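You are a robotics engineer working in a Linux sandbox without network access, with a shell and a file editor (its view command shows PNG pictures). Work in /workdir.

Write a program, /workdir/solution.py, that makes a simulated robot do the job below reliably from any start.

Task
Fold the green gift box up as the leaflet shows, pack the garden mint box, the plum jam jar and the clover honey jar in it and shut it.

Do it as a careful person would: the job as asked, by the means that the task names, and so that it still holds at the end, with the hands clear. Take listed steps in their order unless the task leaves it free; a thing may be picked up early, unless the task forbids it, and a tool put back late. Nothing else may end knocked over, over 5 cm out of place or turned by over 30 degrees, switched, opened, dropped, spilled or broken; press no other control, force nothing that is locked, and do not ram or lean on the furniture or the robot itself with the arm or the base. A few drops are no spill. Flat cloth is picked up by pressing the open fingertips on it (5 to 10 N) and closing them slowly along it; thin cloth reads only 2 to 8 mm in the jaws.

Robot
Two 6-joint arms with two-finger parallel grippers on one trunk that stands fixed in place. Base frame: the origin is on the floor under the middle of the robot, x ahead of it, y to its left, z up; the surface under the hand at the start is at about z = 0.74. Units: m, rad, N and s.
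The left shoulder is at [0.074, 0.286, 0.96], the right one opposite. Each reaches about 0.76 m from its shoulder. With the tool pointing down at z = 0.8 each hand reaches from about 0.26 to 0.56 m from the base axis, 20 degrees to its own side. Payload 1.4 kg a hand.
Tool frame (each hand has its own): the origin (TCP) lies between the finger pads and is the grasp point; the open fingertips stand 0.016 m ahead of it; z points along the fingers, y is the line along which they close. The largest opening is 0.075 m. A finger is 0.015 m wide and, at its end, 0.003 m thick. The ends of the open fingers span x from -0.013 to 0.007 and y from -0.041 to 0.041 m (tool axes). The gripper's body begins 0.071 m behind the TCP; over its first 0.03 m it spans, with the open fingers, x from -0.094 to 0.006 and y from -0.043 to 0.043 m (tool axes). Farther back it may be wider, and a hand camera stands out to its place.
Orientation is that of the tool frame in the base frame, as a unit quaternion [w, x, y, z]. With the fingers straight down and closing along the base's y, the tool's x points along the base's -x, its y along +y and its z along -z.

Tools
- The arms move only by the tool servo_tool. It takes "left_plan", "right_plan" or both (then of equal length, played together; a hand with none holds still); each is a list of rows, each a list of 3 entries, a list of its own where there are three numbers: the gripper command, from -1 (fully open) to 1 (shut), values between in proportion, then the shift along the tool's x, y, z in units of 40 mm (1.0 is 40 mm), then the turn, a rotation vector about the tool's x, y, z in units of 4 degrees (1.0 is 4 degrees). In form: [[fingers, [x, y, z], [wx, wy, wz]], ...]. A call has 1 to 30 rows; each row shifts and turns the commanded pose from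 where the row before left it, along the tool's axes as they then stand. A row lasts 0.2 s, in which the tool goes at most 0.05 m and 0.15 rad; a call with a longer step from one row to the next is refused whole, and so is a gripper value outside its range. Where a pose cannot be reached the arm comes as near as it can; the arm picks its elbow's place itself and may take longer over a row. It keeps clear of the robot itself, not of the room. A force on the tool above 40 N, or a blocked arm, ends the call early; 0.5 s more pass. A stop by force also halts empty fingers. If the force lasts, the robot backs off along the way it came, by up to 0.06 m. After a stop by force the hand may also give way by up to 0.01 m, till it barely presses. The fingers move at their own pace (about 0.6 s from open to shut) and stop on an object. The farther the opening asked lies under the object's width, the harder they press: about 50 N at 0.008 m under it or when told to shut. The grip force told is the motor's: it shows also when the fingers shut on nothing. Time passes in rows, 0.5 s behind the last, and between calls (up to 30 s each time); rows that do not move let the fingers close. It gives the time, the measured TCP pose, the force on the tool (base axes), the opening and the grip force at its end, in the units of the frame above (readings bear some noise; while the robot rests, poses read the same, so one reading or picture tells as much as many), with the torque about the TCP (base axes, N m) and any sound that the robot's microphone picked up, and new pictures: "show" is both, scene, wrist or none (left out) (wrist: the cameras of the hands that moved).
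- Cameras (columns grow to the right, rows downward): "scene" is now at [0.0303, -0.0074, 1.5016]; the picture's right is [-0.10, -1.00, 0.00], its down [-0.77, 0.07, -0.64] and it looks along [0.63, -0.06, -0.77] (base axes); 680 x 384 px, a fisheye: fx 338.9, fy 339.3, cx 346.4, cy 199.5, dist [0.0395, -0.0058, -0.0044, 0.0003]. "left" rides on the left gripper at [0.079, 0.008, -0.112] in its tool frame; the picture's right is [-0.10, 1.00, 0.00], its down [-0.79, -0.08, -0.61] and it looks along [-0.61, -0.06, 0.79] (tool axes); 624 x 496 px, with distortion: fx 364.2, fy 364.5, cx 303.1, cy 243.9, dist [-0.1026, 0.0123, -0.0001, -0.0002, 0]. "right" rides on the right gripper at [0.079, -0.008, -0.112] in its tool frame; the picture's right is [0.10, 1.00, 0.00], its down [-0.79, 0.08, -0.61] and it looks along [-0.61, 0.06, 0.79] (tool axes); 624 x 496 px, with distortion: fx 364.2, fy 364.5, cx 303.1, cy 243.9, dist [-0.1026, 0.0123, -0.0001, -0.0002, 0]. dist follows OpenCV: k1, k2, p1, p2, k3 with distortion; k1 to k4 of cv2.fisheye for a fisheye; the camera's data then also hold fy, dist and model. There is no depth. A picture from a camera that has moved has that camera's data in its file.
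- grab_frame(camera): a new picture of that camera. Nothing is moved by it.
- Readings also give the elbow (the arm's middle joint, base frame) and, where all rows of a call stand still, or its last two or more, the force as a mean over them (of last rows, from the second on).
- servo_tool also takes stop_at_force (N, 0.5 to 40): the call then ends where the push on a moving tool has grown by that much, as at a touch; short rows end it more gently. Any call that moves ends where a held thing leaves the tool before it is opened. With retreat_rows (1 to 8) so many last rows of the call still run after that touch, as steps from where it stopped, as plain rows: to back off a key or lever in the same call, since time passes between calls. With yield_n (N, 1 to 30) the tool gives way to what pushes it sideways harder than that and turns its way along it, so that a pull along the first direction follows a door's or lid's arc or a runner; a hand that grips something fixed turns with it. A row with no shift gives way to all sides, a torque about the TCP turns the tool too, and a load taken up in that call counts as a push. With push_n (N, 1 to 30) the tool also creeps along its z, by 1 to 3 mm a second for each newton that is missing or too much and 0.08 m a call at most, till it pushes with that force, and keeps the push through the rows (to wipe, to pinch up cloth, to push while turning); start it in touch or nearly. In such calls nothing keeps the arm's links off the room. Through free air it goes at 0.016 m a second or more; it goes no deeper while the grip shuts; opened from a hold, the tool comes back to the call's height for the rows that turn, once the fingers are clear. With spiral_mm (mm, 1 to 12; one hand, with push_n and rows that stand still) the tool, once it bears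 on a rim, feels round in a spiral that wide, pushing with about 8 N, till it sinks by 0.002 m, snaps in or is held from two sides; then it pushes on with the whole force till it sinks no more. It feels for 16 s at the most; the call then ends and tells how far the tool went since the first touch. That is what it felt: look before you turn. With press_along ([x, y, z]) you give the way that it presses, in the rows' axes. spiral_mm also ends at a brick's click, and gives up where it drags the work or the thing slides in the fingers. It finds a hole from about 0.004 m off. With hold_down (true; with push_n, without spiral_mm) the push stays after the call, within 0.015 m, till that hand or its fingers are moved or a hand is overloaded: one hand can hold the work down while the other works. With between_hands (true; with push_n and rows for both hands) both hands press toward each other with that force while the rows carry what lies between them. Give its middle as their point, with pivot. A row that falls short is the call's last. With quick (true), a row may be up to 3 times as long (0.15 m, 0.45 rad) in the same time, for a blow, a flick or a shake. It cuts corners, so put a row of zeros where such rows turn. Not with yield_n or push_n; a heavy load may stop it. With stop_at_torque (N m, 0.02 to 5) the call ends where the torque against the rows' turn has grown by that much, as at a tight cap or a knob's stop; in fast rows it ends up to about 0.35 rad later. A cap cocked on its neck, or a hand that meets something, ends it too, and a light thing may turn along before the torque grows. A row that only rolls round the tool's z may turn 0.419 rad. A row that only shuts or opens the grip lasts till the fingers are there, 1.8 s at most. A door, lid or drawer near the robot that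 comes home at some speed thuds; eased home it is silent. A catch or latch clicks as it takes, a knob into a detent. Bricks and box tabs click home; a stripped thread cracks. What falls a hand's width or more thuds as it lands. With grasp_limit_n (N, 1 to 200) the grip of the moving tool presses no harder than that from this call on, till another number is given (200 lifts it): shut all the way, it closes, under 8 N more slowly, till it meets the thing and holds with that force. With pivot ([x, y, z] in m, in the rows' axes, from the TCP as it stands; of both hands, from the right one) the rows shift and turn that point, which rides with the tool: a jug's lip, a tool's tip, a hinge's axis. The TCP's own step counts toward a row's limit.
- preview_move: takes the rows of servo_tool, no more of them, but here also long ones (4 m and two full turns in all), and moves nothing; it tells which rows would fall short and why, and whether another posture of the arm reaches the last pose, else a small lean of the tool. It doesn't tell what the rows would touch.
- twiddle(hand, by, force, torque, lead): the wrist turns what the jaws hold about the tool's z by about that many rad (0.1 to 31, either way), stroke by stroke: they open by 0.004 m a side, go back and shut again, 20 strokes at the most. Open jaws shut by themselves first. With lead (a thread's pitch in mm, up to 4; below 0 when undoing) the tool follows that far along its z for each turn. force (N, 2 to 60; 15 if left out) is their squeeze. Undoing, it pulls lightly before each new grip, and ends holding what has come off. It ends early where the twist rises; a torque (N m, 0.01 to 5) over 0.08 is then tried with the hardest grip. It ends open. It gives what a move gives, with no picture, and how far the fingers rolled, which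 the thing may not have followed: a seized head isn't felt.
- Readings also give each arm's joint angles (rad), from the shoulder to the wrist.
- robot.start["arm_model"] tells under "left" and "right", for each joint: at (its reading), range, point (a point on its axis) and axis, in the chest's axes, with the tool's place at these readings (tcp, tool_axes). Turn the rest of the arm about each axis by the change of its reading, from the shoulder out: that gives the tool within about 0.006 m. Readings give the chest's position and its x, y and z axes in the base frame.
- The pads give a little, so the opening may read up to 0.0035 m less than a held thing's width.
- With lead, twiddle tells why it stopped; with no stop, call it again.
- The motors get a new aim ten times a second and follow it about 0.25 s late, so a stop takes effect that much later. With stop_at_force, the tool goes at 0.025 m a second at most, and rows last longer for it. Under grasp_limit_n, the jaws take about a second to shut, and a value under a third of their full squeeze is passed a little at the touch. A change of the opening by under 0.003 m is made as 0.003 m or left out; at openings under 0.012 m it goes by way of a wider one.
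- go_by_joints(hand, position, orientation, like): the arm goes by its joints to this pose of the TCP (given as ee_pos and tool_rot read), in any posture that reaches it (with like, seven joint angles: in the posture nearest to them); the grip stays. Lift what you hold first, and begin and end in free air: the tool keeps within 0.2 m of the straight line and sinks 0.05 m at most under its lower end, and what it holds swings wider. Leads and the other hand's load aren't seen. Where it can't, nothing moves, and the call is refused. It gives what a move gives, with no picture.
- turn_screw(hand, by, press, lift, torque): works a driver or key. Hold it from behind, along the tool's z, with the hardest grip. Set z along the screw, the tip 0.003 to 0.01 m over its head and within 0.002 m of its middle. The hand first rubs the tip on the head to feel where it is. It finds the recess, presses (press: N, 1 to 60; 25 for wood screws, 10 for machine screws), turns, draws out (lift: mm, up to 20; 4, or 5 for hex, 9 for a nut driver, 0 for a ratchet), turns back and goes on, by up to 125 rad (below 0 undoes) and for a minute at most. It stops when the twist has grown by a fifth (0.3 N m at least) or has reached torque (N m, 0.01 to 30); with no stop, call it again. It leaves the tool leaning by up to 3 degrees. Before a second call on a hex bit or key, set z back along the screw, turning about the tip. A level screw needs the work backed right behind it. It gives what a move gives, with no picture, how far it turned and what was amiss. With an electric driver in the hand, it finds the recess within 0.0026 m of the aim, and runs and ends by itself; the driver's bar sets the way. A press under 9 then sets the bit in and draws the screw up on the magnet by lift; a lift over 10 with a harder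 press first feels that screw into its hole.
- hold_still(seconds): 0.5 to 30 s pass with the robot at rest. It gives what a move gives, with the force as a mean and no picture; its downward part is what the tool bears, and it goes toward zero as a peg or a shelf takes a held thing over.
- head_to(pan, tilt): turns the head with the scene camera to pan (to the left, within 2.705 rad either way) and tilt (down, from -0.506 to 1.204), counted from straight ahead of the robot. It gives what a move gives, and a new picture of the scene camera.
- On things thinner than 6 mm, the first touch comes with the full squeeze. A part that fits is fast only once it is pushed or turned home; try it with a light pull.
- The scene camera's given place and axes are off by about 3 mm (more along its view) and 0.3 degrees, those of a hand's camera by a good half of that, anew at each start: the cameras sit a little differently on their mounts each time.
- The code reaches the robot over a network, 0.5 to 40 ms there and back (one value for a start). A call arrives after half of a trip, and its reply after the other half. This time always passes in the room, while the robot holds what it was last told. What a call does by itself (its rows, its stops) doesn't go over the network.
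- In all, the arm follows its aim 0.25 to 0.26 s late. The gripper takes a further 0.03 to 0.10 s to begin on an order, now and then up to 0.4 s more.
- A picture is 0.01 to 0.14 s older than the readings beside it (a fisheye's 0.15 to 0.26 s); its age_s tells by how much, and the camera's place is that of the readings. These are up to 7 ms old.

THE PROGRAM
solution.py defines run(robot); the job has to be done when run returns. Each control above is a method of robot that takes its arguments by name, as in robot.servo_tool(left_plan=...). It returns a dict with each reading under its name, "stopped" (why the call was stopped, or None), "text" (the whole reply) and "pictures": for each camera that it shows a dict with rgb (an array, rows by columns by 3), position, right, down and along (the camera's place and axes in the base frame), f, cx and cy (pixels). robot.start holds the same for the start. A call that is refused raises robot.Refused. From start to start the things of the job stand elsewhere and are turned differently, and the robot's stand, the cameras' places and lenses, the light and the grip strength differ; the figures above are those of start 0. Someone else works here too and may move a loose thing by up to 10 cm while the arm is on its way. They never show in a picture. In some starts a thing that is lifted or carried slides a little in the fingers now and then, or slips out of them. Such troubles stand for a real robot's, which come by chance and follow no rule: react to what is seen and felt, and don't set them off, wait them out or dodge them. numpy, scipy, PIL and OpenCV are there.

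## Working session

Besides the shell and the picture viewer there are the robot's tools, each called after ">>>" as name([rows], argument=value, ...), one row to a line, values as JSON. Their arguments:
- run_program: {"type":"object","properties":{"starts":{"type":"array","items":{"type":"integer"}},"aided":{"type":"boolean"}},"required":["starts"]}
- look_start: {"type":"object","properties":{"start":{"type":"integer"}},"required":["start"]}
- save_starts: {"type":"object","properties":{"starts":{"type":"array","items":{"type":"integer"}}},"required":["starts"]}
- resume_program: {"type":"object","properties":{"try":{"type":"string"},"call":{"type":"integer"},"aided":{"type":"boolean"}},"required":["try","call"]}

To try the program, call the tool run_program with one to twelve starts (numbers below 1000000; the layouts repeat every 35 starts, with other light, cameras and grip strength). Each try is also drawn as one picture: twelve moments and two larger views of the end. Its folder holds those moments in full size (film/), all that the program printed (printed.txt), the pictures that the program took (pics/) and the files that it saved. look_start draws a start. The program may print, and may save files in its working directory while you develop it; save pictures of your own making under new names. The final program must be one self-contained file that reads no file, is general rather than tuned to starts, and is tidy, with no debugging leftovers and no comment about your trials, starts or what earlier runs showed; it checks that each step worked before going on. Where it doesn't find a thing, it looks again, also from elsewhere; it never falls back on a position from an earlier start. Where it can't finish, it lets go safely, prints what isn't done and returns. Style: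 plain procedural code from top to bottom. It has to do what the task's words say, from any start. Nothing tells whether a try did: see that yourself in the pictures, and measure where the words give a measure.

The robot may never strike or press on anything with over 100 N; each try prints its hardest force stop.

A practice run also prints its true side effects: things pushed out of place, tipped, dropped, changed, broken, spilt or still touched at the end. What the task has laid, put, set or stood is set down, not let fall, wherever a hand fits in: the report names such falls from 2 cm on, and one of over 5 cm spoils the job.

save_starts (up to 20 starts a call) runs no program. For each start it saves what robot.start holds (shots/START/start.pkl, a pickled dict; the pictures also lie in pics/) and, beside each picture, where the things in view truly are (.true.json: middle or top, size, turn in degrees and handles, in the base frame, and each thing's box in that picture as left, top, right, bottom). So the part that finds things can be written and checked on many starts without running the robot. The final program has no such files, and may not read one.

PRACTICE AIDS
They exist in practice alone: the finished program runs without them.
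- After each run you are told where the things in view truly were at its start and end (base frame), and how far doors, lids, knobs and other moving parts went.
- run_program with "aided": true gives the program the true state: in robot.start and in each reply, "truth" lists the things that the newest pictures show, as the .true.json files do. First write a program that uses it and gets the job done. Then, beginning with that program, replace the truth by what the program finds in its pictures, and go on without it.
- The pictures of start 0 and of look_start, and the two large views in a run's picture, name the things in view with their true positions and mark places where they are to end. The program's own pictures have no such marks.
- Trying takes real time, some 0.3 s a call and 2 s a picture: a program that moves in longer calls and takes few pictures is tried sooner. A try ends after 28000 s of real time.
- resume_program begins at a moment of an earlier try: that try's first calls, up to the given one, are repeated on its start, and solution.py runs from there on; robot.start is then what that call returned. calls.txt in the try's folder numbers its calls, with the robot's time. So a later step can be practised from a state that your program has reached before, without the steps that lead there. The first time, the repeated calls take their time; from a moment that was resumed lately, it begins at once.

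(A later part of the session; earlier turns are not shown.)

```bash
cd /workdir/dev && cat items.py lid.py dbg.py stages.py mk
```

```text
# ---------------------------------------------------------------- finding and packing the gifts
def lid_pattern(x, y):
    r = np.hypot(x, y)
    return [(share(r < 21) + share((r > 15) & (r < 21))) / 2 - share((r > 23) & (r < 31))]
def mint_pattern(x, y):
    leaf, top = np.hypot(x - 18, y + 2.5), (np.abs(x) < 35) & (np.abs(y) < 22.5)
    white, around = top & (x < 0), (np.abs(x + 17.5) < 25) & (np.abs(y) < 30)
    return [share(leaf < 9) - share(top & (leaf > 14) & (leaf < 26)), share(white) - share(around & ~white)]
# height at which it is sought (mm), its looks from the logarithms of red, green and blue, pattern, turns, least score
LOOKS = {'garden mint box': (26, lambda r, g, b: [np.clip(g - r, -0.1, 0.15), (r + b) / 2], mint_pattern, range(0, 360, 8), 0.08),
         'plum jam jar': (34, lambda r, g, b: [np.clip(r + b - 2 * g, 0, 0.6)], lid_pattern, [0], 0.13),
         'clover honey jar': (34, lambda r, g, b: [r + g - b], lid_pattern, [0], 0.1)}
# place in the box, leans of the hand, fingertips above the foot and beyond the middle, nudge toward the back wall (mm), squeeze
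GRASPS = {'garden mint box': ((37, 3), (36, 24), 13, 6, 0, 14),
          'plum jam jar': ((-17, 22), (50,), 24, 7, 18, 30),
          'clover honey jar': ((-44, -17), (32,), 22, 5, 0, 30)}
def find_item(name, view, near, span, packed=False):
    """gives the place of the item's foot and its turn, or None"""
    height, looks, pattern, turns, least = LOOKS[name]
    centre = vec(*near[:2], TABLE + 0.004 + height / 1000)
    for cell in (0.003, 0.001):
        cells = int((span + 0.045) / cell)
        colours, known = from_above(view, centre, cells, cell)
        known &= colours.max(0) > np.percentile(colours[0], 75) - 0.7
        card = cv2.erode(np.uint8(colours[1] - colours[0] > 0.12), np.ones([int(0.024 / cell)] * 2))
        known &= cv2.dilate(card, np.ones([int(0.03 / cell)] * 2)) == 0
        if not packed:
            known &= (np.abs(local(centre + np.mgrid[-cells:cells + 1, -cells:cells + 1, 0:1][..., 0].transpose(1, 2, 0) * cell)[..., :2]) > [104, 66]).any(2)
        if not known.any():
            return None
        maps = [np.where(known, image, np.median(image[known])) for image in looks(*colours)]
        centre, yaw, score = best_match(maps, pattern, 54, centre, cell, turns, int(0.045 / cell))
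        span, turns = 0.006, np.arange(yaw - 8, yaw + 9, 2) if len(turns) > 1 else turns
    S['score'] = score
    return (centre - UP * height / 1000, yaw) if score > least else None
def grasp_for(name, foot, yaw):
    """the fingertips' place and the hand's orientation, azimuth and lean for taking the item"""
    _, leans, up, beyond, _, _ = GRASPS[name]
    home = np.degrees(np.arctan2(*(shoulder('right') - foot)[1::-1]))
    choices = []
    for lean in leans:
        for azimuth in (yaw, yaw + 180) if name == 'garden mint box' else home + np.array(sorted(range(-120, 121, 15), key=abs)):
            p, R = foot + vec(-cos(azimuth) * beyond, -sin(azimuth) * beyond, up) / 1000, hand(azimuth, azimuth, lean)
            hull = local(p + HULL @ R.T)
            if (np.abs(hull[:, :2]) > [125, 90]).any(1).all() and (np.abs(hull[:, :2] - [115, 55]) > 40).any(1).all():
                choices.append([(p, R, azimuth, lean), (p + UP * 0.06, R)])
    check(choices, 'the %s stands too near the box' % name)
    return easiest('right', choices)[0]
def look_closely(name, foot, yaw, span):
    """the right hand's camera looks for the item around that place"""
    azimuth = grasp_for(name, foot, yaw)[2]
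    turns = [hand(azimuth, azimuth, lean) for lean in (10, 20, 30, 40, 50)]
    travel('right', easiest('right', [[(foot + UP * 0.034 - R[:, 2] * 0.09 + UP * 0.03 * abs(R[2, 0]), R, 75, NONE)] for R in turns])[0])
    return find_item(name, snap('right'), foot, span)
def seek(name):
    """finds the item outside the box from the head, also turned aside, and then from near by"""
    for pan in (-0.1, -0.7, 0.3):
        park('right')
        read(S['robot'].head_to(pan=pan, tilt=1.0))
        wait(0.5)
        found = find_item(name, snap('scene'), vec(0.45, -0.18), 0.3)
        read(S['robot'].head_to(pan=0.1, tilt=1.0))
        for _ in range(3):
            before, found = found, found and look_closely(name, *found, 0.1)
            if found and np.linalg.norm(found[0] - before[0]) < 0.017:
                return (found[0] + before[0]) / 2, found[1]
    return None
def set_down(p, R, nudge=NONE):
    """lowers the held item till it stands; tells whether the fingertips came down to that place"""
    h = 'right'
    move(h, [(p + UP * 0.047, R, 0, NONE)], speed=90)
    settle(h)
    move(h, [(p + UP * 0.014, R, 0, NONE), (p + UP * 0.011 + nudge, R, 0, NONE), (p + nudge, R, 0, -3 * UP)], speed=40, rest=2)
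    if S[h]['force'][2] < 3:
        bear(h, 6)
    return tip(h)[0][2] - p[2] < 0.017
def release_item():
    h = 'right'
    p, R = ease_off(h)
    move(h, [(p, R, S[h]['width'] + 9, NONE)], rest=2, grasp_limit_n=200)
    move(h, [(p + UP * height - R[:, 2] * [back, back, 0], R, None, NONE) for height, back in ((0.028, 0.008), (0.088, 0.025))])
def take_to_box(name, foot, yaw):
    """picks the item up and stands it in the box; after a mishap an item that is still held is put back"""
    h, ((x, y), _, _, beyond, nudge, squeeze) = 'right', GRASPS[name]
    p, R, _, lean = grasp_for(name, foot, yaw)
    move(h, [(p + UP * 0.04, R, 70, NONE)])
    settle(h)
    move(h, [(p, R, 70, NONE)], speed=60)
    settle(h)
    check(np.linalg.norm(tip(h)[0] - p) < 0.012, 'something is in the way at the %s' % name)
    move(h, [(p, R, 0, NONE)], rest=5, grasp_limit_n=squeeze)
    check(35 < S[h]['width'] < 53, 'the %s is not in the hand' % name)
    p, y = tip(h)[0], min(y + beyond, 50 - 92 * cos(lean) + 66 * sin(lean))
    def over(x, y, height):
        return pose((x, y, (p[2] - foot[2]) * 1000 + 2 + height), hand(-90, -90, lean), 0)
    try:
        for keys in ([(p + UP * 0.055, R, 0, NONE)], [over(155, -15, 85), over(x, y - 4, 85)]):
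            move(h, keys, speed=110)
            check(S[h]['width'] > 30, 'the %s has slipped out' % name)
        stands = any(set_down(*over(x, y + shift, 0)[:2], world((0, nudge, 0)) - world(NONE)) for shift in (0, -10, 10))
        check(stands, 'the %s finds no room in the box' % name)
    except RuntimeError:
        if S[h]['width'] > 30:
            here, turned = ease_off(h)
            move(h, [(vec(*here[:2], p[2] + 0.09), turned, 0, NONE), (p + UP * 0.09, R, 0, NONE)])
            set_down(p, R)
            release_item()
        raise
    release_item()
    move(h, [over(170, -20, 90)[:2] + (None, NONE)])
def pack(name):
    look()
    found = seek(name)
    if found:
        look()
        take_to_box(name, *found)
    park('right')
    found = find_item(name, look()[0], world(NONE), 0.075, packed=True)
    check(found and (np.abs(local(found[0])[:2]) < [80, 50]).all(), 'the %s is not in the box' % name)
def pack_all():
    park('left')
    for name in GRASPS:
        persist(pack, name, hands=['right'])
    stand_by('left')

# ---------------------------------------------------------------- wings, tuck flap and lid
def lid_point(x, lid, s, off=0):
    return vec(x, 60 - s * sin(lid) + off * cos(lid), 64.5 + s * cos(lid) + off * sin(lid))
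def on_wing(h, degrees, gap=0, push=1, d=32):
    """shut fingertips behind the upright lid's wing"""
    along, normal = vec(cos(degrees), -sin(degrees), 0), vec(sin(degrees), cos(degrees), 0)
    toward = np.interp(degrees, (0, 40, 140), (-12, -22, -90))
    R = hand(toward, toward, np.interp(degrees, (0, 140), (42, 56)))
    return sided(h, lid_point(87.1, angle('lid'), 52) + along * d + normal * (5 + gap), R, 0, -normal * 3.5 * push)
def fold_wing(h):
    """shut fingertips sweep the wing in, while the other hand holds the opposite wall"""
    name, most = h + ' wing', 166
    stand_by(other(h), 40)
    grip_side(other(h), *((-12, 30) if h == 'left' else (-16, 46)))
    carry(other(h), vec(0.415, 0.17, -np.pi / 2))
    for _ in range(3):
        first = angle(name)
        travel(h, on_wing(h, min(first, 60), 22, 0, 100))
        look(h, expect={'lid': 0})
        move(h, [on_wing(h, min(first, 60), 22, 0, 80), on_wing(h, min(first, 60), 22, 0)])
        settle(h, 2.5)
        move(h, [on_wing(h, a) for a in np.linspace(first, most, 12)], speed=70)
        settle(h, 2.5, 2)
        wait(6)
        truth() #DEV
        move(h, [on_wing(h, a, push=0) for a in (140, 115, 95)] + [on_wing(h, 80, 20, 0, 60), on_wing(h, 45, 20, 0, 100)])
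        look(h, expect={name: 95})
        if angle(name) > 89:
            break
        most = 173
    check(angle(name) > 85, 'the %s does not stay in' % name)
    stand_by(h)
    release_side(other(h))
    stand_by(other(h))
def fold_wings():
    for h in SIDE:
        persist(fold_wing, h, creases=[[h + ' wing']])
def tuck_point(x, lid, tuck, d, off=0):
    a = lid + tuck
    return lid_point(x, lid, 114.4) + vec(0, off * cos(a) - d * sin(a), d * cos(a) + off * sin(a))
def on_tuck(lid, tuck, width, force=NONE, out=0, off=0):
    """the right hand with the tuck flap between its jaws"""
    return pose(tuck_point(45 + out * sin(65), lid, tuck, 24 + out * cos(65), off), turn([1, 0, 0], lid + tuck) @ hand(0, 0, 65), width, force)
def fold_tuck():
    h, lid, tuck = 'right', angle('lid'), angle('tuck')
    travel(h, pose((190, 40, 250), hand(0, 0, 50), 50))
    travel(h, on_tuck(lid, tuck, 50, out=90))
    look(h)
    move(h, [on_tuck(lid, tuck, 50)])
    settle(h)
    move(h, [on_tuck(lid, tuck, 0)], rest=5, grasp_limit_n=40)
    check(1 < S[h]['width'] < 8, 'the tuck flap is not in the hand')
    move(h, [on_tuck(lid, tuck, 0, (0, 0, -7))] + [on_tuck(-2, max(a, tuck), 0, (0, 2, -7)) for a in (15, 40, 65, 90)], speed=90)
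    wait(2)
    move(h, [on_tuck(a, 84 - 1.1 * a, 0, (0, -f, -g)) for a, f, g in ((8, 3, 7), (18, 3, 6), (28, 1, 5), (36, 0, 4))], speed=70)
    settle(h, 3)
    move(h, [on_tuck(22, 52, 0)], rest=0)
    move(h, [on_tuck(22, 52, 30, off=8)], rest=2, grasp_limit_n=200)
    move(h, [on_tuck(22, 52, 30, out=80, off=8)])
    look(h, expect={'lid': 14, 'tuck': 49})
    check(angle('tuck') > 30, 'the tuck flap does not stay bent')
def astride(lid, tuck, roll, width, push=0, draw=0, gap=0):
    """the right hand astride the lid's front crease, its front finger on the tuck flap"""
    a = lid + tuck
    force = vec(0, -cos(a), -sin(a)) * push + vec(0, -sin(a), cos(a)) * draw
    return finger('right', tuck_point(3, lid, tuck, 32, 3 + gap), turn([1, 0, 0], roll) @ hand(0, 0, 50), width, [0, -1, 0], force)
def on_top(lid, roll, width, press=0, gap=0):
    """the same hand with its rear finger on the lid"""
    return finger('right', lid_point(3, lid, 75, 3 + gap), turn([1, 0, 0], roll) @ hand(0, 0, 50), width, [0, 1, 0], -vec(0, cos(lid), sin(lid)) * press)
def backstop(gap, push=0, out=0):
    """the left hand's shut fingers behind the back wall"""
    return pose((-10 - out, 66 + gap, 36), turn([1, 0, 0], -15) @ hand(180, 180, 25), 0, (0, -push, 0))
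def guide_tuck_in():
    """the right hand tips the lid and guides its tuck flap in behind the front wall, while the left one keeps the box from sliding"""
    h, lid, tuck = 'right', angle('lid'), angle('tuck')
    travel(h, pose(tuck_point(130, lid, tuck, 32, 50), hand(0, 0, 55), 44))
    look(h)
    move(h, [astride(lid, tuck, 0, 44, gap=22), astride(lid, tuck, 0, 44, gap=8)])
    settle(h)
    move(h, [astride(lid, tuck, 0, 44), astride(max(lid, 27), max(tuck, 54), 4, 44, 1), astride(max(lid, 38), max(tuck, 62), 8, 44, 2)], speed=50)
    settle(h, 2.5, 2)
    travel('left', pose((-190, 50, 90), hand(180, 180, 30), 0))
    look('left', expect={'lid': 33, 'tuck': 70})
    move('left', [backstop(14, out=150), backstop(14, out=40), backstop(8)])
    settle('left')
    move('left', [backstop(0)], speed=40)
    for lid, tuck, roll, width, push, draw, back in ((45, 75, 15, 46, 3.5, 0, 2), (50, 95, 25, 44, 6, 1, 4), (54, 112, 30, 42, 6.5, 3, 5),
                                                     (61, 117, 30, 40, 6, 5, 5.5), (71, 111, 28, 46, 4.5, 6, 4.5)):
        move_both([backstop(0, back)], [astride(lid, tuck, roll, width, push, draw)], speed=50)
        settle(h, 2.5, 2)
        truth() #DEV
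    move_both([backstop(0, 1)], [on_top(76, 14, 54, 7)], speed=40, grasp_limit_n=200)
    move_both([backstop(0)], [on_top(83, 4, 72, 8)], speed=40)
    truth() #DEV
    move('left', [backstop(12), backstop(14, out=150), pose((-190, 50, 110), hand(180, 180, 30), 0)])
def shut_lid():
    h = 'right'
    if angle('lid') < 75:
        guide_tuck_in()
    else:
        travel(h, on_top(angle('lid'), 0, 75, 0, 90))
        look(h)
        move(h, [on_top(angle('lid'), 0, 75, 0, 8)])
    move(h, [on_top(91, 0, 75, 12)], speed=30)
    bear(h, 15)
    wait(8)
    move(h, [on_top(90, 0, 75, 0, 5), on_top(90, 0, 75, 0, 90)])
    stand_by(h, 40)
    look(*SIDE, expect={'lid': 90, 'tuck': 88})
    check(angle('lid') > 86 and angle('tuck') > 78, 'the lid is not shut')
def close_lid():
    persist(fold_tuck, hands=['right'], creases=[['lid', 'tuck']])
    persist(shut_lid, creases=[['lid', 'tuck']])
def tidy_up():
    for h in SIDE:
        park(h)
    if 'tray' in S:
        persist(put_tray_back, hands=['right'])

# ======== development only
import pickle, sys, traceback
np.set_printoptions(suppress=True,linewidth=200)
TN={'front wall':'front','back wall':'back','lid':'lid','tuck flap':'tuck'}
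for _s in SIDE: TN.update({_s+' front ear':_s+' front ear',_s+' back ear':_s+' back ear',_s+' outer wall':_s+' outer',_s+' wall top':_s+' top',_s+' inner wall':_s+' inner',_s+' lid wing':_s+' wing'})
AB={n:''.join(w[0] for w in n.split()) if ' ' in n else {'front':'F','back':'B'}.get(n,n) for n in NAMES}
TRUE={}
class Log:
    def __init__(s, robot):
        s.r = robot; s.start = robot.start; s.Refused = robot.Refused; s.log = []; s.n = 0
        s.keep('start', {}, robot.start)
    def keep(s, name, kw, r):
        d = {k: v for k, v in r.items() if k != 'pictures'}
        d['pictures'] = {c: {k: (v if k != 'rgb' else cv2.imencode('.jpg', v[:, :, ::-1], [1, 97])[1]) for k, v in p.items()} for c, p in (r.get('pictures') or {}).items()}
        d['known']=KNOWN.copy(); d['at']=caller()
        s.log.append((s.n, name, kw, d))
        if d['pictures']:
          for t in r.get('truth',[]):
            k=t['name'].replace('green gift box','').strip()
            if k in TN: TRUE[TN[k]]=t['now']
            else: TRUE[k or 'box']=t
    def __getattr__(s, name):
        def f(**kw):
            s.n += 1
            r = getattr(s.r, name)(**kw)
            s.keep(name, kw, r)
            for l in r.get('text','').split('\n'):
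                if 'lick' in l or 'ound' in l or 'thud' in l or 'out of reach' in l: print('! #%d'%s.n,caller(),l[:150])
            if r.get('stopped'): print('! #%d'%s.n,caller(),'STOP',str(r['stopped'])[:110])
            return r
        return f
def caller():
    f=sys._getframe(); out=[]
    while f:
< truncated lines 280-312 >
...t(name,{}); c=t.get('centre',[0,0,0])
    print('item #%d'%S['robot'].n,name[:5],view['camera'][0],'%.2f'%S.get('score',0),r and ('err',((r[0]-c)[:2]*1000).round(),round((r[1]-t.get('yaw',0)+180)%360-180) if 'mint' in name else ''),'true',local(c).round() if packed else c,t.get('tilt'))
wrap('find_item',after_item)
def mark(name):
    S.setdefault('marks',{})[name]=pickle.dumps(({k:v for k,v in S.items() if k not in('robot','reply','marks')},KNOWN,DOUBT,TRUE))
    print('MARK',name,S['robot'].n)
def run(robot):
    robot=Log(robot)
    if 'RESUME' in globals() and len(robot.start.get('pictures',{}))<3: S.update(robot=robot,left={},right={},bent=set(),locked=set(),clicks=0); read(robot.start)
    else: begin(robot)
    first=0
    if 'RESUME' in globals():
        for name,st in RESUME.items():
            s,k,d,t=pickle.loads(st)
            if np.abs(s['left']['q']-S['left']['q']).max()+np.abs(s['right']['q']-S['right']['q']).max()<0.01:
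                S.update(s); S.setdefault('clicks',0); S.setdefault('locked',set()); KNOWN[:]=k; DOUBT[:]=d; TRUE.update(t); first=[n for n,_ in STAGES].index(name[0])+1
    old=sys.stdout; sys.stdout=open('out.txt','w')
    try:
        for name,f in STAGES[first:]:
            f(); mark(name)
            if name==LAST: break
    except Exception: traceback.print_exc(file=sys.stdout); print(traceback.format_exc().split('\n')[-2][:150],file=old)
    finally:
        pickle.dump(robot.log,open('log.pkl','wb')); pickle.dump(S.get('marks',{}),open('marks.pkl','wb')); sys.stdout.close(); sys.stdout=old
STAGES=[('lay',lay_out),('flaps',bend_flaps),('ears',fold_back_ears),('front',fold_front),('fears',fold_front_ears),('right',fold_right_side),('left',fold_left_side),('pack',pack_all),('wings',fold_wings),('lid',close_lid),('tidy',tidy_up)]
#!/usr/bin/env python3
# mk LASTSTAGE [MARK RUN...]
import sys,os,glob,pickle,re
os.chdir('/workdir/dev')
src=''.join(open(f).read() for f in ['arm.py','vis.py','see.py','table.py','fold.py','items.py','lid.py','dbg.py','stages.py'] if os.path.exists(f))
src+='\nLAST=%r\n'%sys.argv[1]
if len(sys.argv)>2:
    R={}
    for pat in sys.argv[3:]:
      for run in sorted(glob.glob('/workdir/runs/'+pat+'*')):
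        m=re.findall(r'MARK %s (\d+)'%sys.argv[2],open(run+'/out.txt').read())
        if not m: continue
        n=int(m[-1])+int(open(run+'/calls.txt').read().strip().split('\n')[-1].split()[0])-pickle.load(open(run+'/log.pkl','rb'))[-1][0]
        R[sys.argv[2],run]=pickle.load(open(run+'/marks.pkl','rb'))[sys.argv[2]]
        print('resume',os.path.basename(run),n)
    src+='\nRESUME=%r\n'%R
open('/workdir/solution.py','w').write(src); compile(src,'s','exec')
```

```bash
cd /workdir/dev && sed -n 28,62p dbg.py; cat chk.py; cat lk dr.py
```

```text
            for l in r.get('text','').split('\n'):
                if 'lick' in l or 'ound' in l or 'thud' in l or 'out of reach' in l: print('! #%d'%s.n,caller(),l[:150])
            if r.get('stopped'): print('! #%d'%s.n,caller(),'STOP',str(r['stopped'])[:110])
            return r
        return f
def caller():
    f=sys._getframe(); out=[]
    while f:
        n=f.f_code.co_name
        if f.f_globals is globals() and n[0]!='<' and n not in('caller','f','keep','send','move','move_both','travel','settle','bear','look','snap','wrapped','run','where','truth','wait','__init__','after_look','check'): out.append('%s:%d'%(n,f.f_lineno-f.f_code.co_firstlineno))
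        f=f.f_back
    return out[0] if out else ''
def where(h,t=''):
    p,R=tip(h); Q=box_frame()[1]
    print('   m #%d'%S['robot'].n,caller(),t,h[0],local(p).round(1),'err',((p-S[h]['aim'][0])@Q*1000).round(),'F',(S[h]['force']@Q).round(),'w',round(S[h]['width'],1),S[h]['grip'])
def state(): return ' '.join('%s=%.0f'%(AB[k],v) for k,v in TRUE.items() if k in AB and abs(v)>1.5)
def truth(*cams):
    for c in ('scene',*cams): S['robot'].grab_frame(camera=c)
    b=TRUE.get('box'); print('  T #%d'%S['robot'].n,caller(),b and (b['centre'],b['yaw'],b['tilt']),state())
def wrap(name,after):
    f=globals()[name]
    def wrapped(*a,**k):
        try: r=f(*a,**k)
        except RuntimeError as e:
            if name=='look': after(None,*a,**k)
            raise
        after(r,*a,**k); return r
    globals()[name]=wrapped
def after_look(views,*hands,expect={},anew=()):
    if anew: expect=[k for g in anew for k in g]
    b=TRUE.get('box'); e=''
    if b: e='err %.0f %.0f %.0f'%(*(KNOWN[:2]-b['centre'][:2])*1000,np.degrees(KNOWN[2])-b['yaw'])+(' TILT %d'%b['tilt'] if b['tilt']>1 else '')
    print('L #%d'%S['robot'].n,caller(),'%.0f %.0f %.0f'%(KNOWN[0]*1000,KNOWN[1]*1000,np.degrees(KNOWN[2])),e,views and ','.join('%d/%d'%(v['agree'],v['belied']) for v in views),' '.join('%s %.0f(%.0f)'%(AB[k],angle(k),TRUE.get(k,-99)) for k in expect),'|',state())
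wrap('look',after_look)
wrap('move',lambda r,h,*a,**k:where(h)); wrap('move_both',lambda r,*a,**k:[where(h) for h in SIDE]); wrap('settle',lambda r,h,*a,**k:where(h,'settled')); wrap('bear',lambda r,h,*a,**k:where(h,'bear %.0f'%r))
# dry run against an ideal robot: chk.py [starts...]
import traceback,sys,numpy as np,pickle,geo,io,contextlib
from lay import load
EDGE=dict(zip(range(35),[22,19,22,22,19,19,32,19,27,19,22,32,19,22,27,19,27,22,22,22,22,27,19,27,22,32,27,22,32,32,32,22,19,32,19]))
src=open('/workdir/solution.py').read().split('\nRESUME=')[0]
def dry(st,hits):
    G={}; exec(src,G); S=G['S']; K=G['KNOWN']; last={}; th=load(st); T={}
    P=np.array([th[n]['centre'] for n in('garden mint box','clover honey jar','plum jam jar')]) if 'plum jam jar' in th and 'clover honey jar' in th and 'garden mint box' in th else None
    if 'preserves tray' in th: c,yaw=np.array(th['preserves tray']['centre']),th['preserves tray']['yaw']
    else: c,yaw=P[1].copy(),np.degrees(np.arctan2(*(P[0]-P[2])[1::-1]))+90
    c[2]=.751; T.update(c=c,yaw=yaw,gone=set())
    def items():
        d=np.array([-np.sin(np.radians(yaw)),np.cos(np.radians(yaw)),0]); s=np.sign((th['garden mint box']['centre']-c)@d) if 'garden mint box' in th else 1
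        return {n:T['c']+d*.083*k*s for n,k in(('garden mint box',1),('clover honey jar',0),('plum jam jar',-1))}
    def note(k,d):
        fr=sys._getframe(); names=[]
        while fr:
            if fr.f_code.co_filename=='<string>' and fr.f_code.co_name not in('f','plan','move','send','run','target','settle','move_both','wrapped','<listcomp>','<lambda>'): names.append('%s:%d'%(fr.f_code.co_name,fr.f_lineno-fr.f_code.co_firstlineno))
            fr=fr.f_back
        w='<'.join([n for n in names if not n.startswith(('travel','persist'))][:2]); h=hits.setdefault(w,{}); h[k]=min(h.get(k,(999,0)),(d,st))
    def check(h,q):
        p,R=G['true_pose'](h,q); O,Q=G['box_frame'](); geo.KNOWN[:]=K
        Pp=last[h]={k:v for k,v in geo.place(G['local'](p+R@G['TIP']),Q.T@R,S[h]['opening'],h).items()}; o='left' if h=='right' else 'right'
        Wd={k:O+X@Q.T/1000 for k,X in Pp.items()}; last[h]=np.vstack(list(Wd.values()))[::3]
        m=np.minimum(q-G['Q_LOW'],G['Q_HIGH']-q)
        if m.min()<.07: note(h[0]+'.q%d'%(m.argmin()+1),np.degrees(m.min()))
        if q[2]<.55: note(h[0]+'.far',np.degrees(q[2]))
        fr=sys._getframe(); tr=False
        while fr: tr|=fr.f_code.co_name=='travel'; fr=fr.f_back
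        ang={n:G['angle'](n) for n in G['NAMES'][1:]}
        for k,X in Pp.items():
            W=Wd[k]
            if k[0]!='f' or tr:
                if X[:,2].min()<8: note(h[0]+'.'+k+'/table',X[:,2].min())
                if X[:,2].min()<260:
                  for n,d in geo.panel_dist(X[::2],ang).items():
                    if d<10: note(h[0]+'.'+k+'/'+n,d)
            for n,ci in items().items():
                d=np.hypot(np.maximum(np.linalg.norm((W-ci)[:,:2],axis=1)-.03,0),np.maximum(W[:,2]-.783,0)).min()*1000
                if d<8 and n not in T['gone'] and n!=T.get('now'): note(h[0]+'.'+k+'/'+n[:5],d)
            if k not in('arm','motor') and W[np.abs(W[:,1])<.45,0].min(initial=1)<0.19: note(h[0]+'.'+k+'/BODY',W[:,0].min()*1000)
            d=(EDGE[st]/100+.45+(W[:,2]-.74)*.5-W[:,0])[(W[:,1]>-.05)&(W[:,2]<1.0)].min(initial=1)*1000
            if d<10: note(h[0]+'.'+k+'/leaflet',d)
        if o in last:
            d=geo.cKDTree(last[h]).query(last[o])[0].min()*1000
            if d<22: note('hands',d)
    st0=G['steps']; cnt=[0]
    def steps(h,q0,q1,w,*a):
        r=st0(h,q0,q1,w,*a); cnt[0]+=1
        if len(r)>2 and sys._getframe(1).f_code.co_name=='travel':
            for q,_ in r[::2]: check(h,q)
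        elif cnt[0]%3==0: check(h,S[h]['target'])
        return r
    G['steps']=steps
    def find_blank(): b=th['green gift box']; K[:3]=*b['centre'][:2],np.radians(b['yaw'])
    def look(*h,expect={},anew=0): G['believe'](expect); return [{'camera':'scene'}]
    def slide(tray,goal,f=G['slide_tray']): f(tray,goal); print(st,'tray shift %.2f to %.2f'%(goal-T['c'][1],goal),file=sys.stderr); T['c']=np.array([T['c'][0],goal,T['c'][2]])
    def find_item(name,*a,packed=False):
        T['now']=name; T['gone'].add(name)
        if packed: T['now']=None; return G['world']((0,0,0)),0
        return (items()[name]*[1,1,0]+[0,0,.745],yaw)
    G.update(find_blank=find_blank,look=look,snap=lambda c:{'camera':c},fit=lambda *a:(G['DOUBT'],9999),find_tray=lambda *a:(T['c'],yaw),slide_tray=slide,survey_table=lambda:(EDGE[st]/100,EDGE[st]/100+.47),find_item=find_item,truth=lambda *a:0)
    if FAST: G['calibrate']=lambda *a:0
    class Fake:
        Refused=Exception
        def __init__(s,st):
            s.start=dict(pickle.load(open(f'/workdir/shots/{st}/start.pkl','rb'))); s.d=dict(s.start,pictures={}); s.t=0; s.n=0
        def put(s,h,q):
            k=-G['SIDE'][h]; s.d[h+'_joint angles']=[k*q[0],q[1],0,q[2],q[3],k*q[4]+np.pi/2,k*q[5]]; check(h,q)
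        def servo_tool(s,**k):
            for h in('left','right'):
                if h+'_plan' in k: s.put(h,S[h]['target']); n=len(k[h+'_plan']); S[h]['opening']=round((1-k[h+'_plan'][-1][0])*37.5,3); s.d[h+'_width']=max(S[h]['opening'],0)/1000 or (.044 if T.get('now') else {14:.062,9:.062,17:.062,12:.062}.get(k.get('grasp_limit_n'), .009 if {'grip_side','latch_side'}&{f.name for f in traceback.extract_stack()} else .003))
            s.t+=n*.2+.5; s.n+=1
            for h in('left','right'): s.d[h+'_wrist_force']=list(-S[h]['aim'][3])
            s.d['text']='heard: click, click'
            return dict(s.d)
        def __getattr__(s,n): return lambda **k:dict(s.d)
    if 'pack' in args:
        def jump():
            S['bent']={'back'}; K[:3]=.4,.12,np.radians(-82); G['believe']({n:90 for n in G['NAMES'][1:] if n not in('lid','tuck','left wing','right wing')})
            for h in('left','right'): G['stand_by'](h)
            hits.update(keep); [hits.pop(k) for k in list(hits) if k not in keep]
        import copy; keep=copy.deepcopy(hits); G['drag_blank']=lambda g:0
        G['STAGES']=[G['STAGES'][0],('j',jump),('pack',G['pack_all'])]
    r=Fake(st); G['run'](r)
    if 'Error' in open('out.txt').read() or 'Trying' in open('out.txt').read(): print(st,[l for l in open('out.txt').read().split('\n') if 'Error' in l or 'Trying' in l][-1:])
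    return r.t,r.n
args=sys.argv[1:]; FAST='f' in args; starts=range(35) if 'all' in args else [int(a) for a in args if a.isdigit()] or [5]; hits={}
for st in starts:
    t=dry(st,hits)
    if len(starts)<4: print(st,'sim time, calls',np.round(t))
for w,h in hits.items():
  if not any(x in w for x in('latch_side','slide_tray:2','carry:1')): print(w,', '.join('%s %.0f@%d'%(k,*v) for k,v in h.items()))
#!/bin/sh
# lk RUN n0 n1 [regex]: log lines between two calls
awk -v a=$2 -v b=$3 'match($0,/#[0-9]+/){n=substr($0,RSTART+1,RLENGTH-1)+0} n>=a&&n<=b' /workdir/runs/$1/out.txt | grep -E "${4:-^L|^!|^Try|^  T|^item}" | sed -E 's/  */ /g; s/\[ /[/g; s/ \]/]/g; s/\. / /g; s/\.\]/]/g; s/array//g' | cut -c1-${W:-170}
# dr.py RUN n1 n2 ... : pictures of these calls with the model as it stood after the look
import sys,pickle
exec(''.join(open('/workdir/dev/'+f).read() for f in ('arm.py','vis.py','see.py','table.py')))
from lg import load,rgb
np.set_printoptions(suppress=True,linewidth=200,precision=3)
class R0:
    def __init__(s,st): s.start=st
def start(run):
    log=load(run); begin(R0(pickle.load(open('/workdir/shots/%d/start.pkl'%(int(run.split('start')[1])%35),'rb')))) if len(log[0][3]['pictures'])<3 else begin(R0(dict(log[0][3],pictures={c:rgb(p) for c,p in log[0][3]['pictures'].items()}))); return log
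def draw(view,reach=3,size=620):
    im=view['rgb'][:,:,::-1].copy(); turns,shifts=panels_in_room(); C,A,_=camera_pose(view)
    W=np.einsum('nij,nj->ni',turns[EDGE_PANEL],EDGE_POINT/1000)+shifts[EDGE_PANEL]; U=project(view,(W-C)@A)
    if view['camera']=='scene':
        lo,hi=U.min(0)-15,U.max(0)+15; k=min(size/(hi-lo)[0],size*.795/(hi-lo)[1]); o=(lo+hi)/2*k-[size/2,size*.4]
    else: k=size/624; o=np.zeros(2)
    im=cv2.warpAffine(im,np.array([[k,0,-o[0]],[0,k,-o[1]]]),(size,int(size*.795)),flags=cv2.INTER_CUBIC)
    pt=lambda u:tuple(int(v) for v in np.clip(np.rint(u*k-o),-999,9999))
    for u in U: cv2.circle(im,pt(u),1,(255,0,0),-1)
    P,_,g,of,_=match_edges(view,reach,turns,shifts,EDGE_PANEL>=0)
    if len(P):
      for u,e in zip(project(view,(P+g*(of/(g*g).sum(1))[:,None]-C)@A),of): cv2.circle(im,pt(u),1,(0,255,255) if abs(e)<1.2 else (0,0,255),-1)
    return im if view['camera']=='scene' else im[::-1,::-1].copy()
def sheet(ims,n=3):
    while len(ims)%n and len(ims)>n: ims.append(ims[0]*0)
    cv2.imwrite('t.jpg',np.vstack([np.hstack(ims[i:i+n]) for i in range(0,len(ims),n)]),[1,90])
if __name__=='__main__':
    import os
    ims=[]
    for a in sys.argv[1:]:
        if '_' in a: log=start(a); continue
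        n=int(a); nxt=next((e for e in log[n:] if e[1]!='grab_frame'),log[-1]); KNOWN[:]=nxt[3]['known']
        for c,p in log[n][3]['pictures'].items():
            v=as_view(c,rgb(p)); im=draw(v,size=int(os.environ.get('SZ',500))) if not os.environ.get('RAW') else (v['rgb'][::-1,::-1,::-1] if c!='scene' else cv2.resize(v['rgb'][40:334,130:500,::-1],(624,496),interpolation=cv2.INTER_CUBIC)).copy()
            cv2.putText(im,'%s %s'%(a,c),(4,16),0,0.55,(0,255,255),1); ims.append(im)
    sheet(ims,int(os.environ.get('N',3)))
```

```bash
cd /workdir/dev && ./lk 082_start22 585 660 | cut -c1-230 | head -70
```

```text
L #594 carry:3 362 158 -66 err 5 5 1 233/5 | F=88 rfe=90 ro=90 ri=92 rt=89 B=90 rbe=90 lfe=85 li=26 lbe=87 lw=6
L #599 carry:3 405 171 -87 err 6 4 1 199/3 | F=88 rfe=90 ro=90 ri=92 rt=89 B=90 rbe=90 lfe=85 li=26 lbe=87 lw=6
L #605 raise_outer:8 404 170 -87 err 5 3 1 198/4,61/6 | F=88 rfe=90 ro=90 ri=92 rt=89 B=90 rbe=90 lfe=85 li=26 lbe=87 lw=6
 T #616 raise_outer:15 ([0.399, 0.167, 0.742], -88.0, 0) F=88 rfe=90 ro=90 ri=92 rt=89 B=90 rbe=90 lfe=85 lo=9 lt=6 li=41 lbe=87 lw=6
 T #620 raise_outer:20 ([0.399, 0.165, 0.754], -87.0, 7) F=88 rfe=90 ro=90 ri=91 rt=90 B=90 rbe=90 lfe=85 lo=41 lt=10 li=53 lbe=87 lw=12
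L #626 raise_outer:24 404 169 -87 err 6 2 0 202/3,66/4 lo 18(19) li 27(27) | F=88 rfe=90 ro=90 ri=91 rt=90 B=90 rbe=90 lfe=85 lo=19 li=27 lbe=87 lw=10
Trying again, as the left outer wall does not stay up
L #642 persist:18 404 168 -87 err 5 1 0 199/8,125/13 lo 19(19) li 27(27) | F=88 rfe=90 ro=90 ri=91 rt=90 B=90 rbe=90 lfe=85 lo=19 li=27 lbe=87 lw=10
L #647 raise_outer:8 404 170 -87 err 5 2 -0 209/11,58/4 | F=88 rfe=90 ro=90 ri=91 rt=90 B=90 rbe=90 lfe=85 lo=19 li=27 lbe=87 lw=10
 T #655 raise_outer:15 ([0.399, 0.168, 0.742], -88.0, 0) F=88 rfe=90 ro=90 ri=91 rt=90 B=90 rbe=90 lfe=85 lo=24 lt=2 li=30 lbe=87 lw=10
 T #659 raise_outer:20 ([0.398, 0.166, 0.754], -86.0, 7) F=88 rfe=90 ro=90 ri=90 rt=90 B=89 rbe=90 lfe=85 lo=42 lt=10 li=52 lbe=87 lw=19
```

```bash
cd /workdir/dev && RAW=1 N=2 python3 dr.py 082_start22 605 620 626 && ./lk 082_start22 605 626 'm #' | cut -c1-150; ./lk 082_start22 660 900 | grep -E "raise_outer|roll|Try|latch" | cut -c1-190
```

```text
 m #606 raise_outer:9 l [-220.5 8.6 23.7] err [2 -3 0] F [-0 -0 2] w 40.0 0.1
 m #610 raise_outer:10 settled l [-220.6 9.2 24.1] err [2 -3 0] F [-0 0 1] w 40.0 0.2
 m #612 raise_outer:12 l [-168.5 9.4 55.5] err [5 -2 3] F [-2 2 -2] w 40.2 0.9
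 m #613 raise_outer:13 l [-179.7 8.2 45.6] err [5 -4 -0] F [0 -2 -0] w 14.0 0.7
 m #615 raise_outer:14 settled l [-182.7 6.1 44.8] err [2 -6 -1] F [-1 2 -2] w 14.0 0.3
 m #617 raise_outer:16 l [-185.8 6 45] err [5 -6 3] F [2 -2 0] w 2.2 37.2
 m #618 raise_outer:18 l [-127.7 3.6 111.5] err [-24 -8 -1] F [-13 -1 -0] w 2.4 38.2
 m #621 raise_outer:21 l [-158.9 1 89.1] err [-1 -11 -4] F [-0 0 2] w 2.4 37.4
 m #622 raise_outer:22 l [-159.7 5.9 91.6] err [-1 -6 -5] F [1 -2 -0] w 30.2 0.1
 m #624 raise_outer:23 l [-238.3 3.3 139.7] err [0 -1 2] F [2 -2 -1] w 30.2 0.1
L #665 raise_outer:24 403 170 -87 err 5 2 0 203/3,68/6 lo 18(20) li 29(27) | F=88 rfe=90 ro=90 ri=90 rt=90 B=89 rbe=90 lfe=85 lo=20 li=27 lbe=87 lw=12
Trying again, as the left outer wall does not stay up
L #686 raise_outer:8 405 171 -87 err 7 2 -0 205/17,35/18 | F=88 rfe=90 ro=90 ri=90 rt=90 B=89 rbe=90 lfe=85 lo=20 li=27 lbe=87 lw=12
 T #693 raise_outer:15 ([0.399, 0.169, 0.742], -87.0, 0) F=88 rfe=90 ro=90 ri=90 rt=90 B=89 rbe=90 lfe=85 lo=23 lt=2 li=28 lbe=87 lw=12
 T #697 raise_outer:20 ([0.398, 0.168, 0.754], -87.0, 7) F=88 rfe=90 ro=90 ri=90 rt=90 B=89 rbe=90 lfe=85 lo=45 lt=9 li=49 lbe=87 lw=27
L #703 raise_outer:24 403 173 -86 err 6 3 1 198/3,32/46 lo 23(21) li 28(27) | F=88 rfe=90 ro=90 ri=90 rt=90 B=89 rbe=90 lfe=85 lo=21 li=27 lbe=87 lw=12
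Trying again, as the left outer wall does not stay up
L #751 raise_outer:8 403 177 -86 err 5 3 1 213/8,50/4 | F=88 rfe=90 ro=90 ri=91 rt=89 B=89 rbe=90 lfe=85 lo=21 li=27 lbe=87 lw=12
 T #761 raise_outer:15 ([0.398, 0.174, 0.742], -87.0, 0) F=88 rfe=90 ro=90 ri=91 rt=89 B=89 rbe=90 lfe=85 lo=24 lt=2 li=28 lbe=87 lw=12
 T #766 raise_outer:20 ([0.397, 0.172, 0.753], -86.0, 7) F=88 rfe=90 ro=90 ri=90 rt=90 B=88 rbe=90 lfe=85 lo=43 lt=9 li=51 lbe=87 lw=19
L #772 raise_outer:24 403 176 -86 err 6 2 -0 196/7,30/44 lo 23(22) li 27(27) | F=88 rfe=90 ro=90 ri=90 rt=90 B=88 rbe=90 lfe=85 lo=22 li=27 lbe=87 lw=12
Trying again, as the left outer wall does not stay up
L #794 raise_outer:8 403 175 -86 err 6 1 1 194/7,60/16 | F=88 rfe=90 ro=90 ri=90 rt=90 B=88 rbe=90 lfe=85 lo=22 li=27 lbe=87 lw=12
 T #804 raise_outer:15 ([0.398, 0.175, 0.743], -87.0, 1) F=88 rfe=90 ro=90 ri=90 rt=90 B=88 rbe=90 lfe=85 lo=26 lt=2 li=29 lbe=87 lw=12
 T #808 raise_outer:20 ([0.396, 0.172, 0.754], -86.0, 7) F=88 rfe=90 ro=90 ri=90 rt=91 B=88 rbe=90 lfe=85 lo=44 lt=9 li=50 lbe=87 lw=21
L #814 raise_outer:24 402 174 -86 err 6 1 0 191/7,30/9 lo 21(22) li 29(27) | F=88 rfe=90 ro=90 ri=90 rt=91 B=88 rbe=90 lfe=85 lo=22 li=27 lbe=87 lw=12
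Trying again, as the left outer wall does not stay up
L #836 raise_outer:8 402 175 -86 err 6 1 0 192/3,63/15 | F=88 rfe=90 ro=90 ri=90 rt=91 B=88 rbe=90 lfe=85 lo=22 li=27 lbe=87 lw=12
 T #849 raise_outer:15 ([0.396, 0.174, 0.743], -86.0, 1) F=88 rfe=90 ro=90 ri=90 rt=91 B=88 rbe=90 lfe=85 lo=25 lt=2 li=29 lbe=87 lw=12
 T #855 raise_outer:20 ([0.396, 0.172, 0.753], -86.0, 7) F=89 rfe=90 ro=90 ri=90 rt=91 B=87 rbe=90 lfe=85 lo=45 lt=9 li=50 lbe=87 lw=24
L #862 raise_outer:24 401 176 -85 err 6 3 1 180/5,30/48 lo 24(22) li 27(27) | F=89 rfe=90 ro=90 ri=90 rt=91 B=87 rbe=90 lfe=85 lo=22 li=27 lbe=87 lw=12
Trying again, as the left outer wall does not stay up
```

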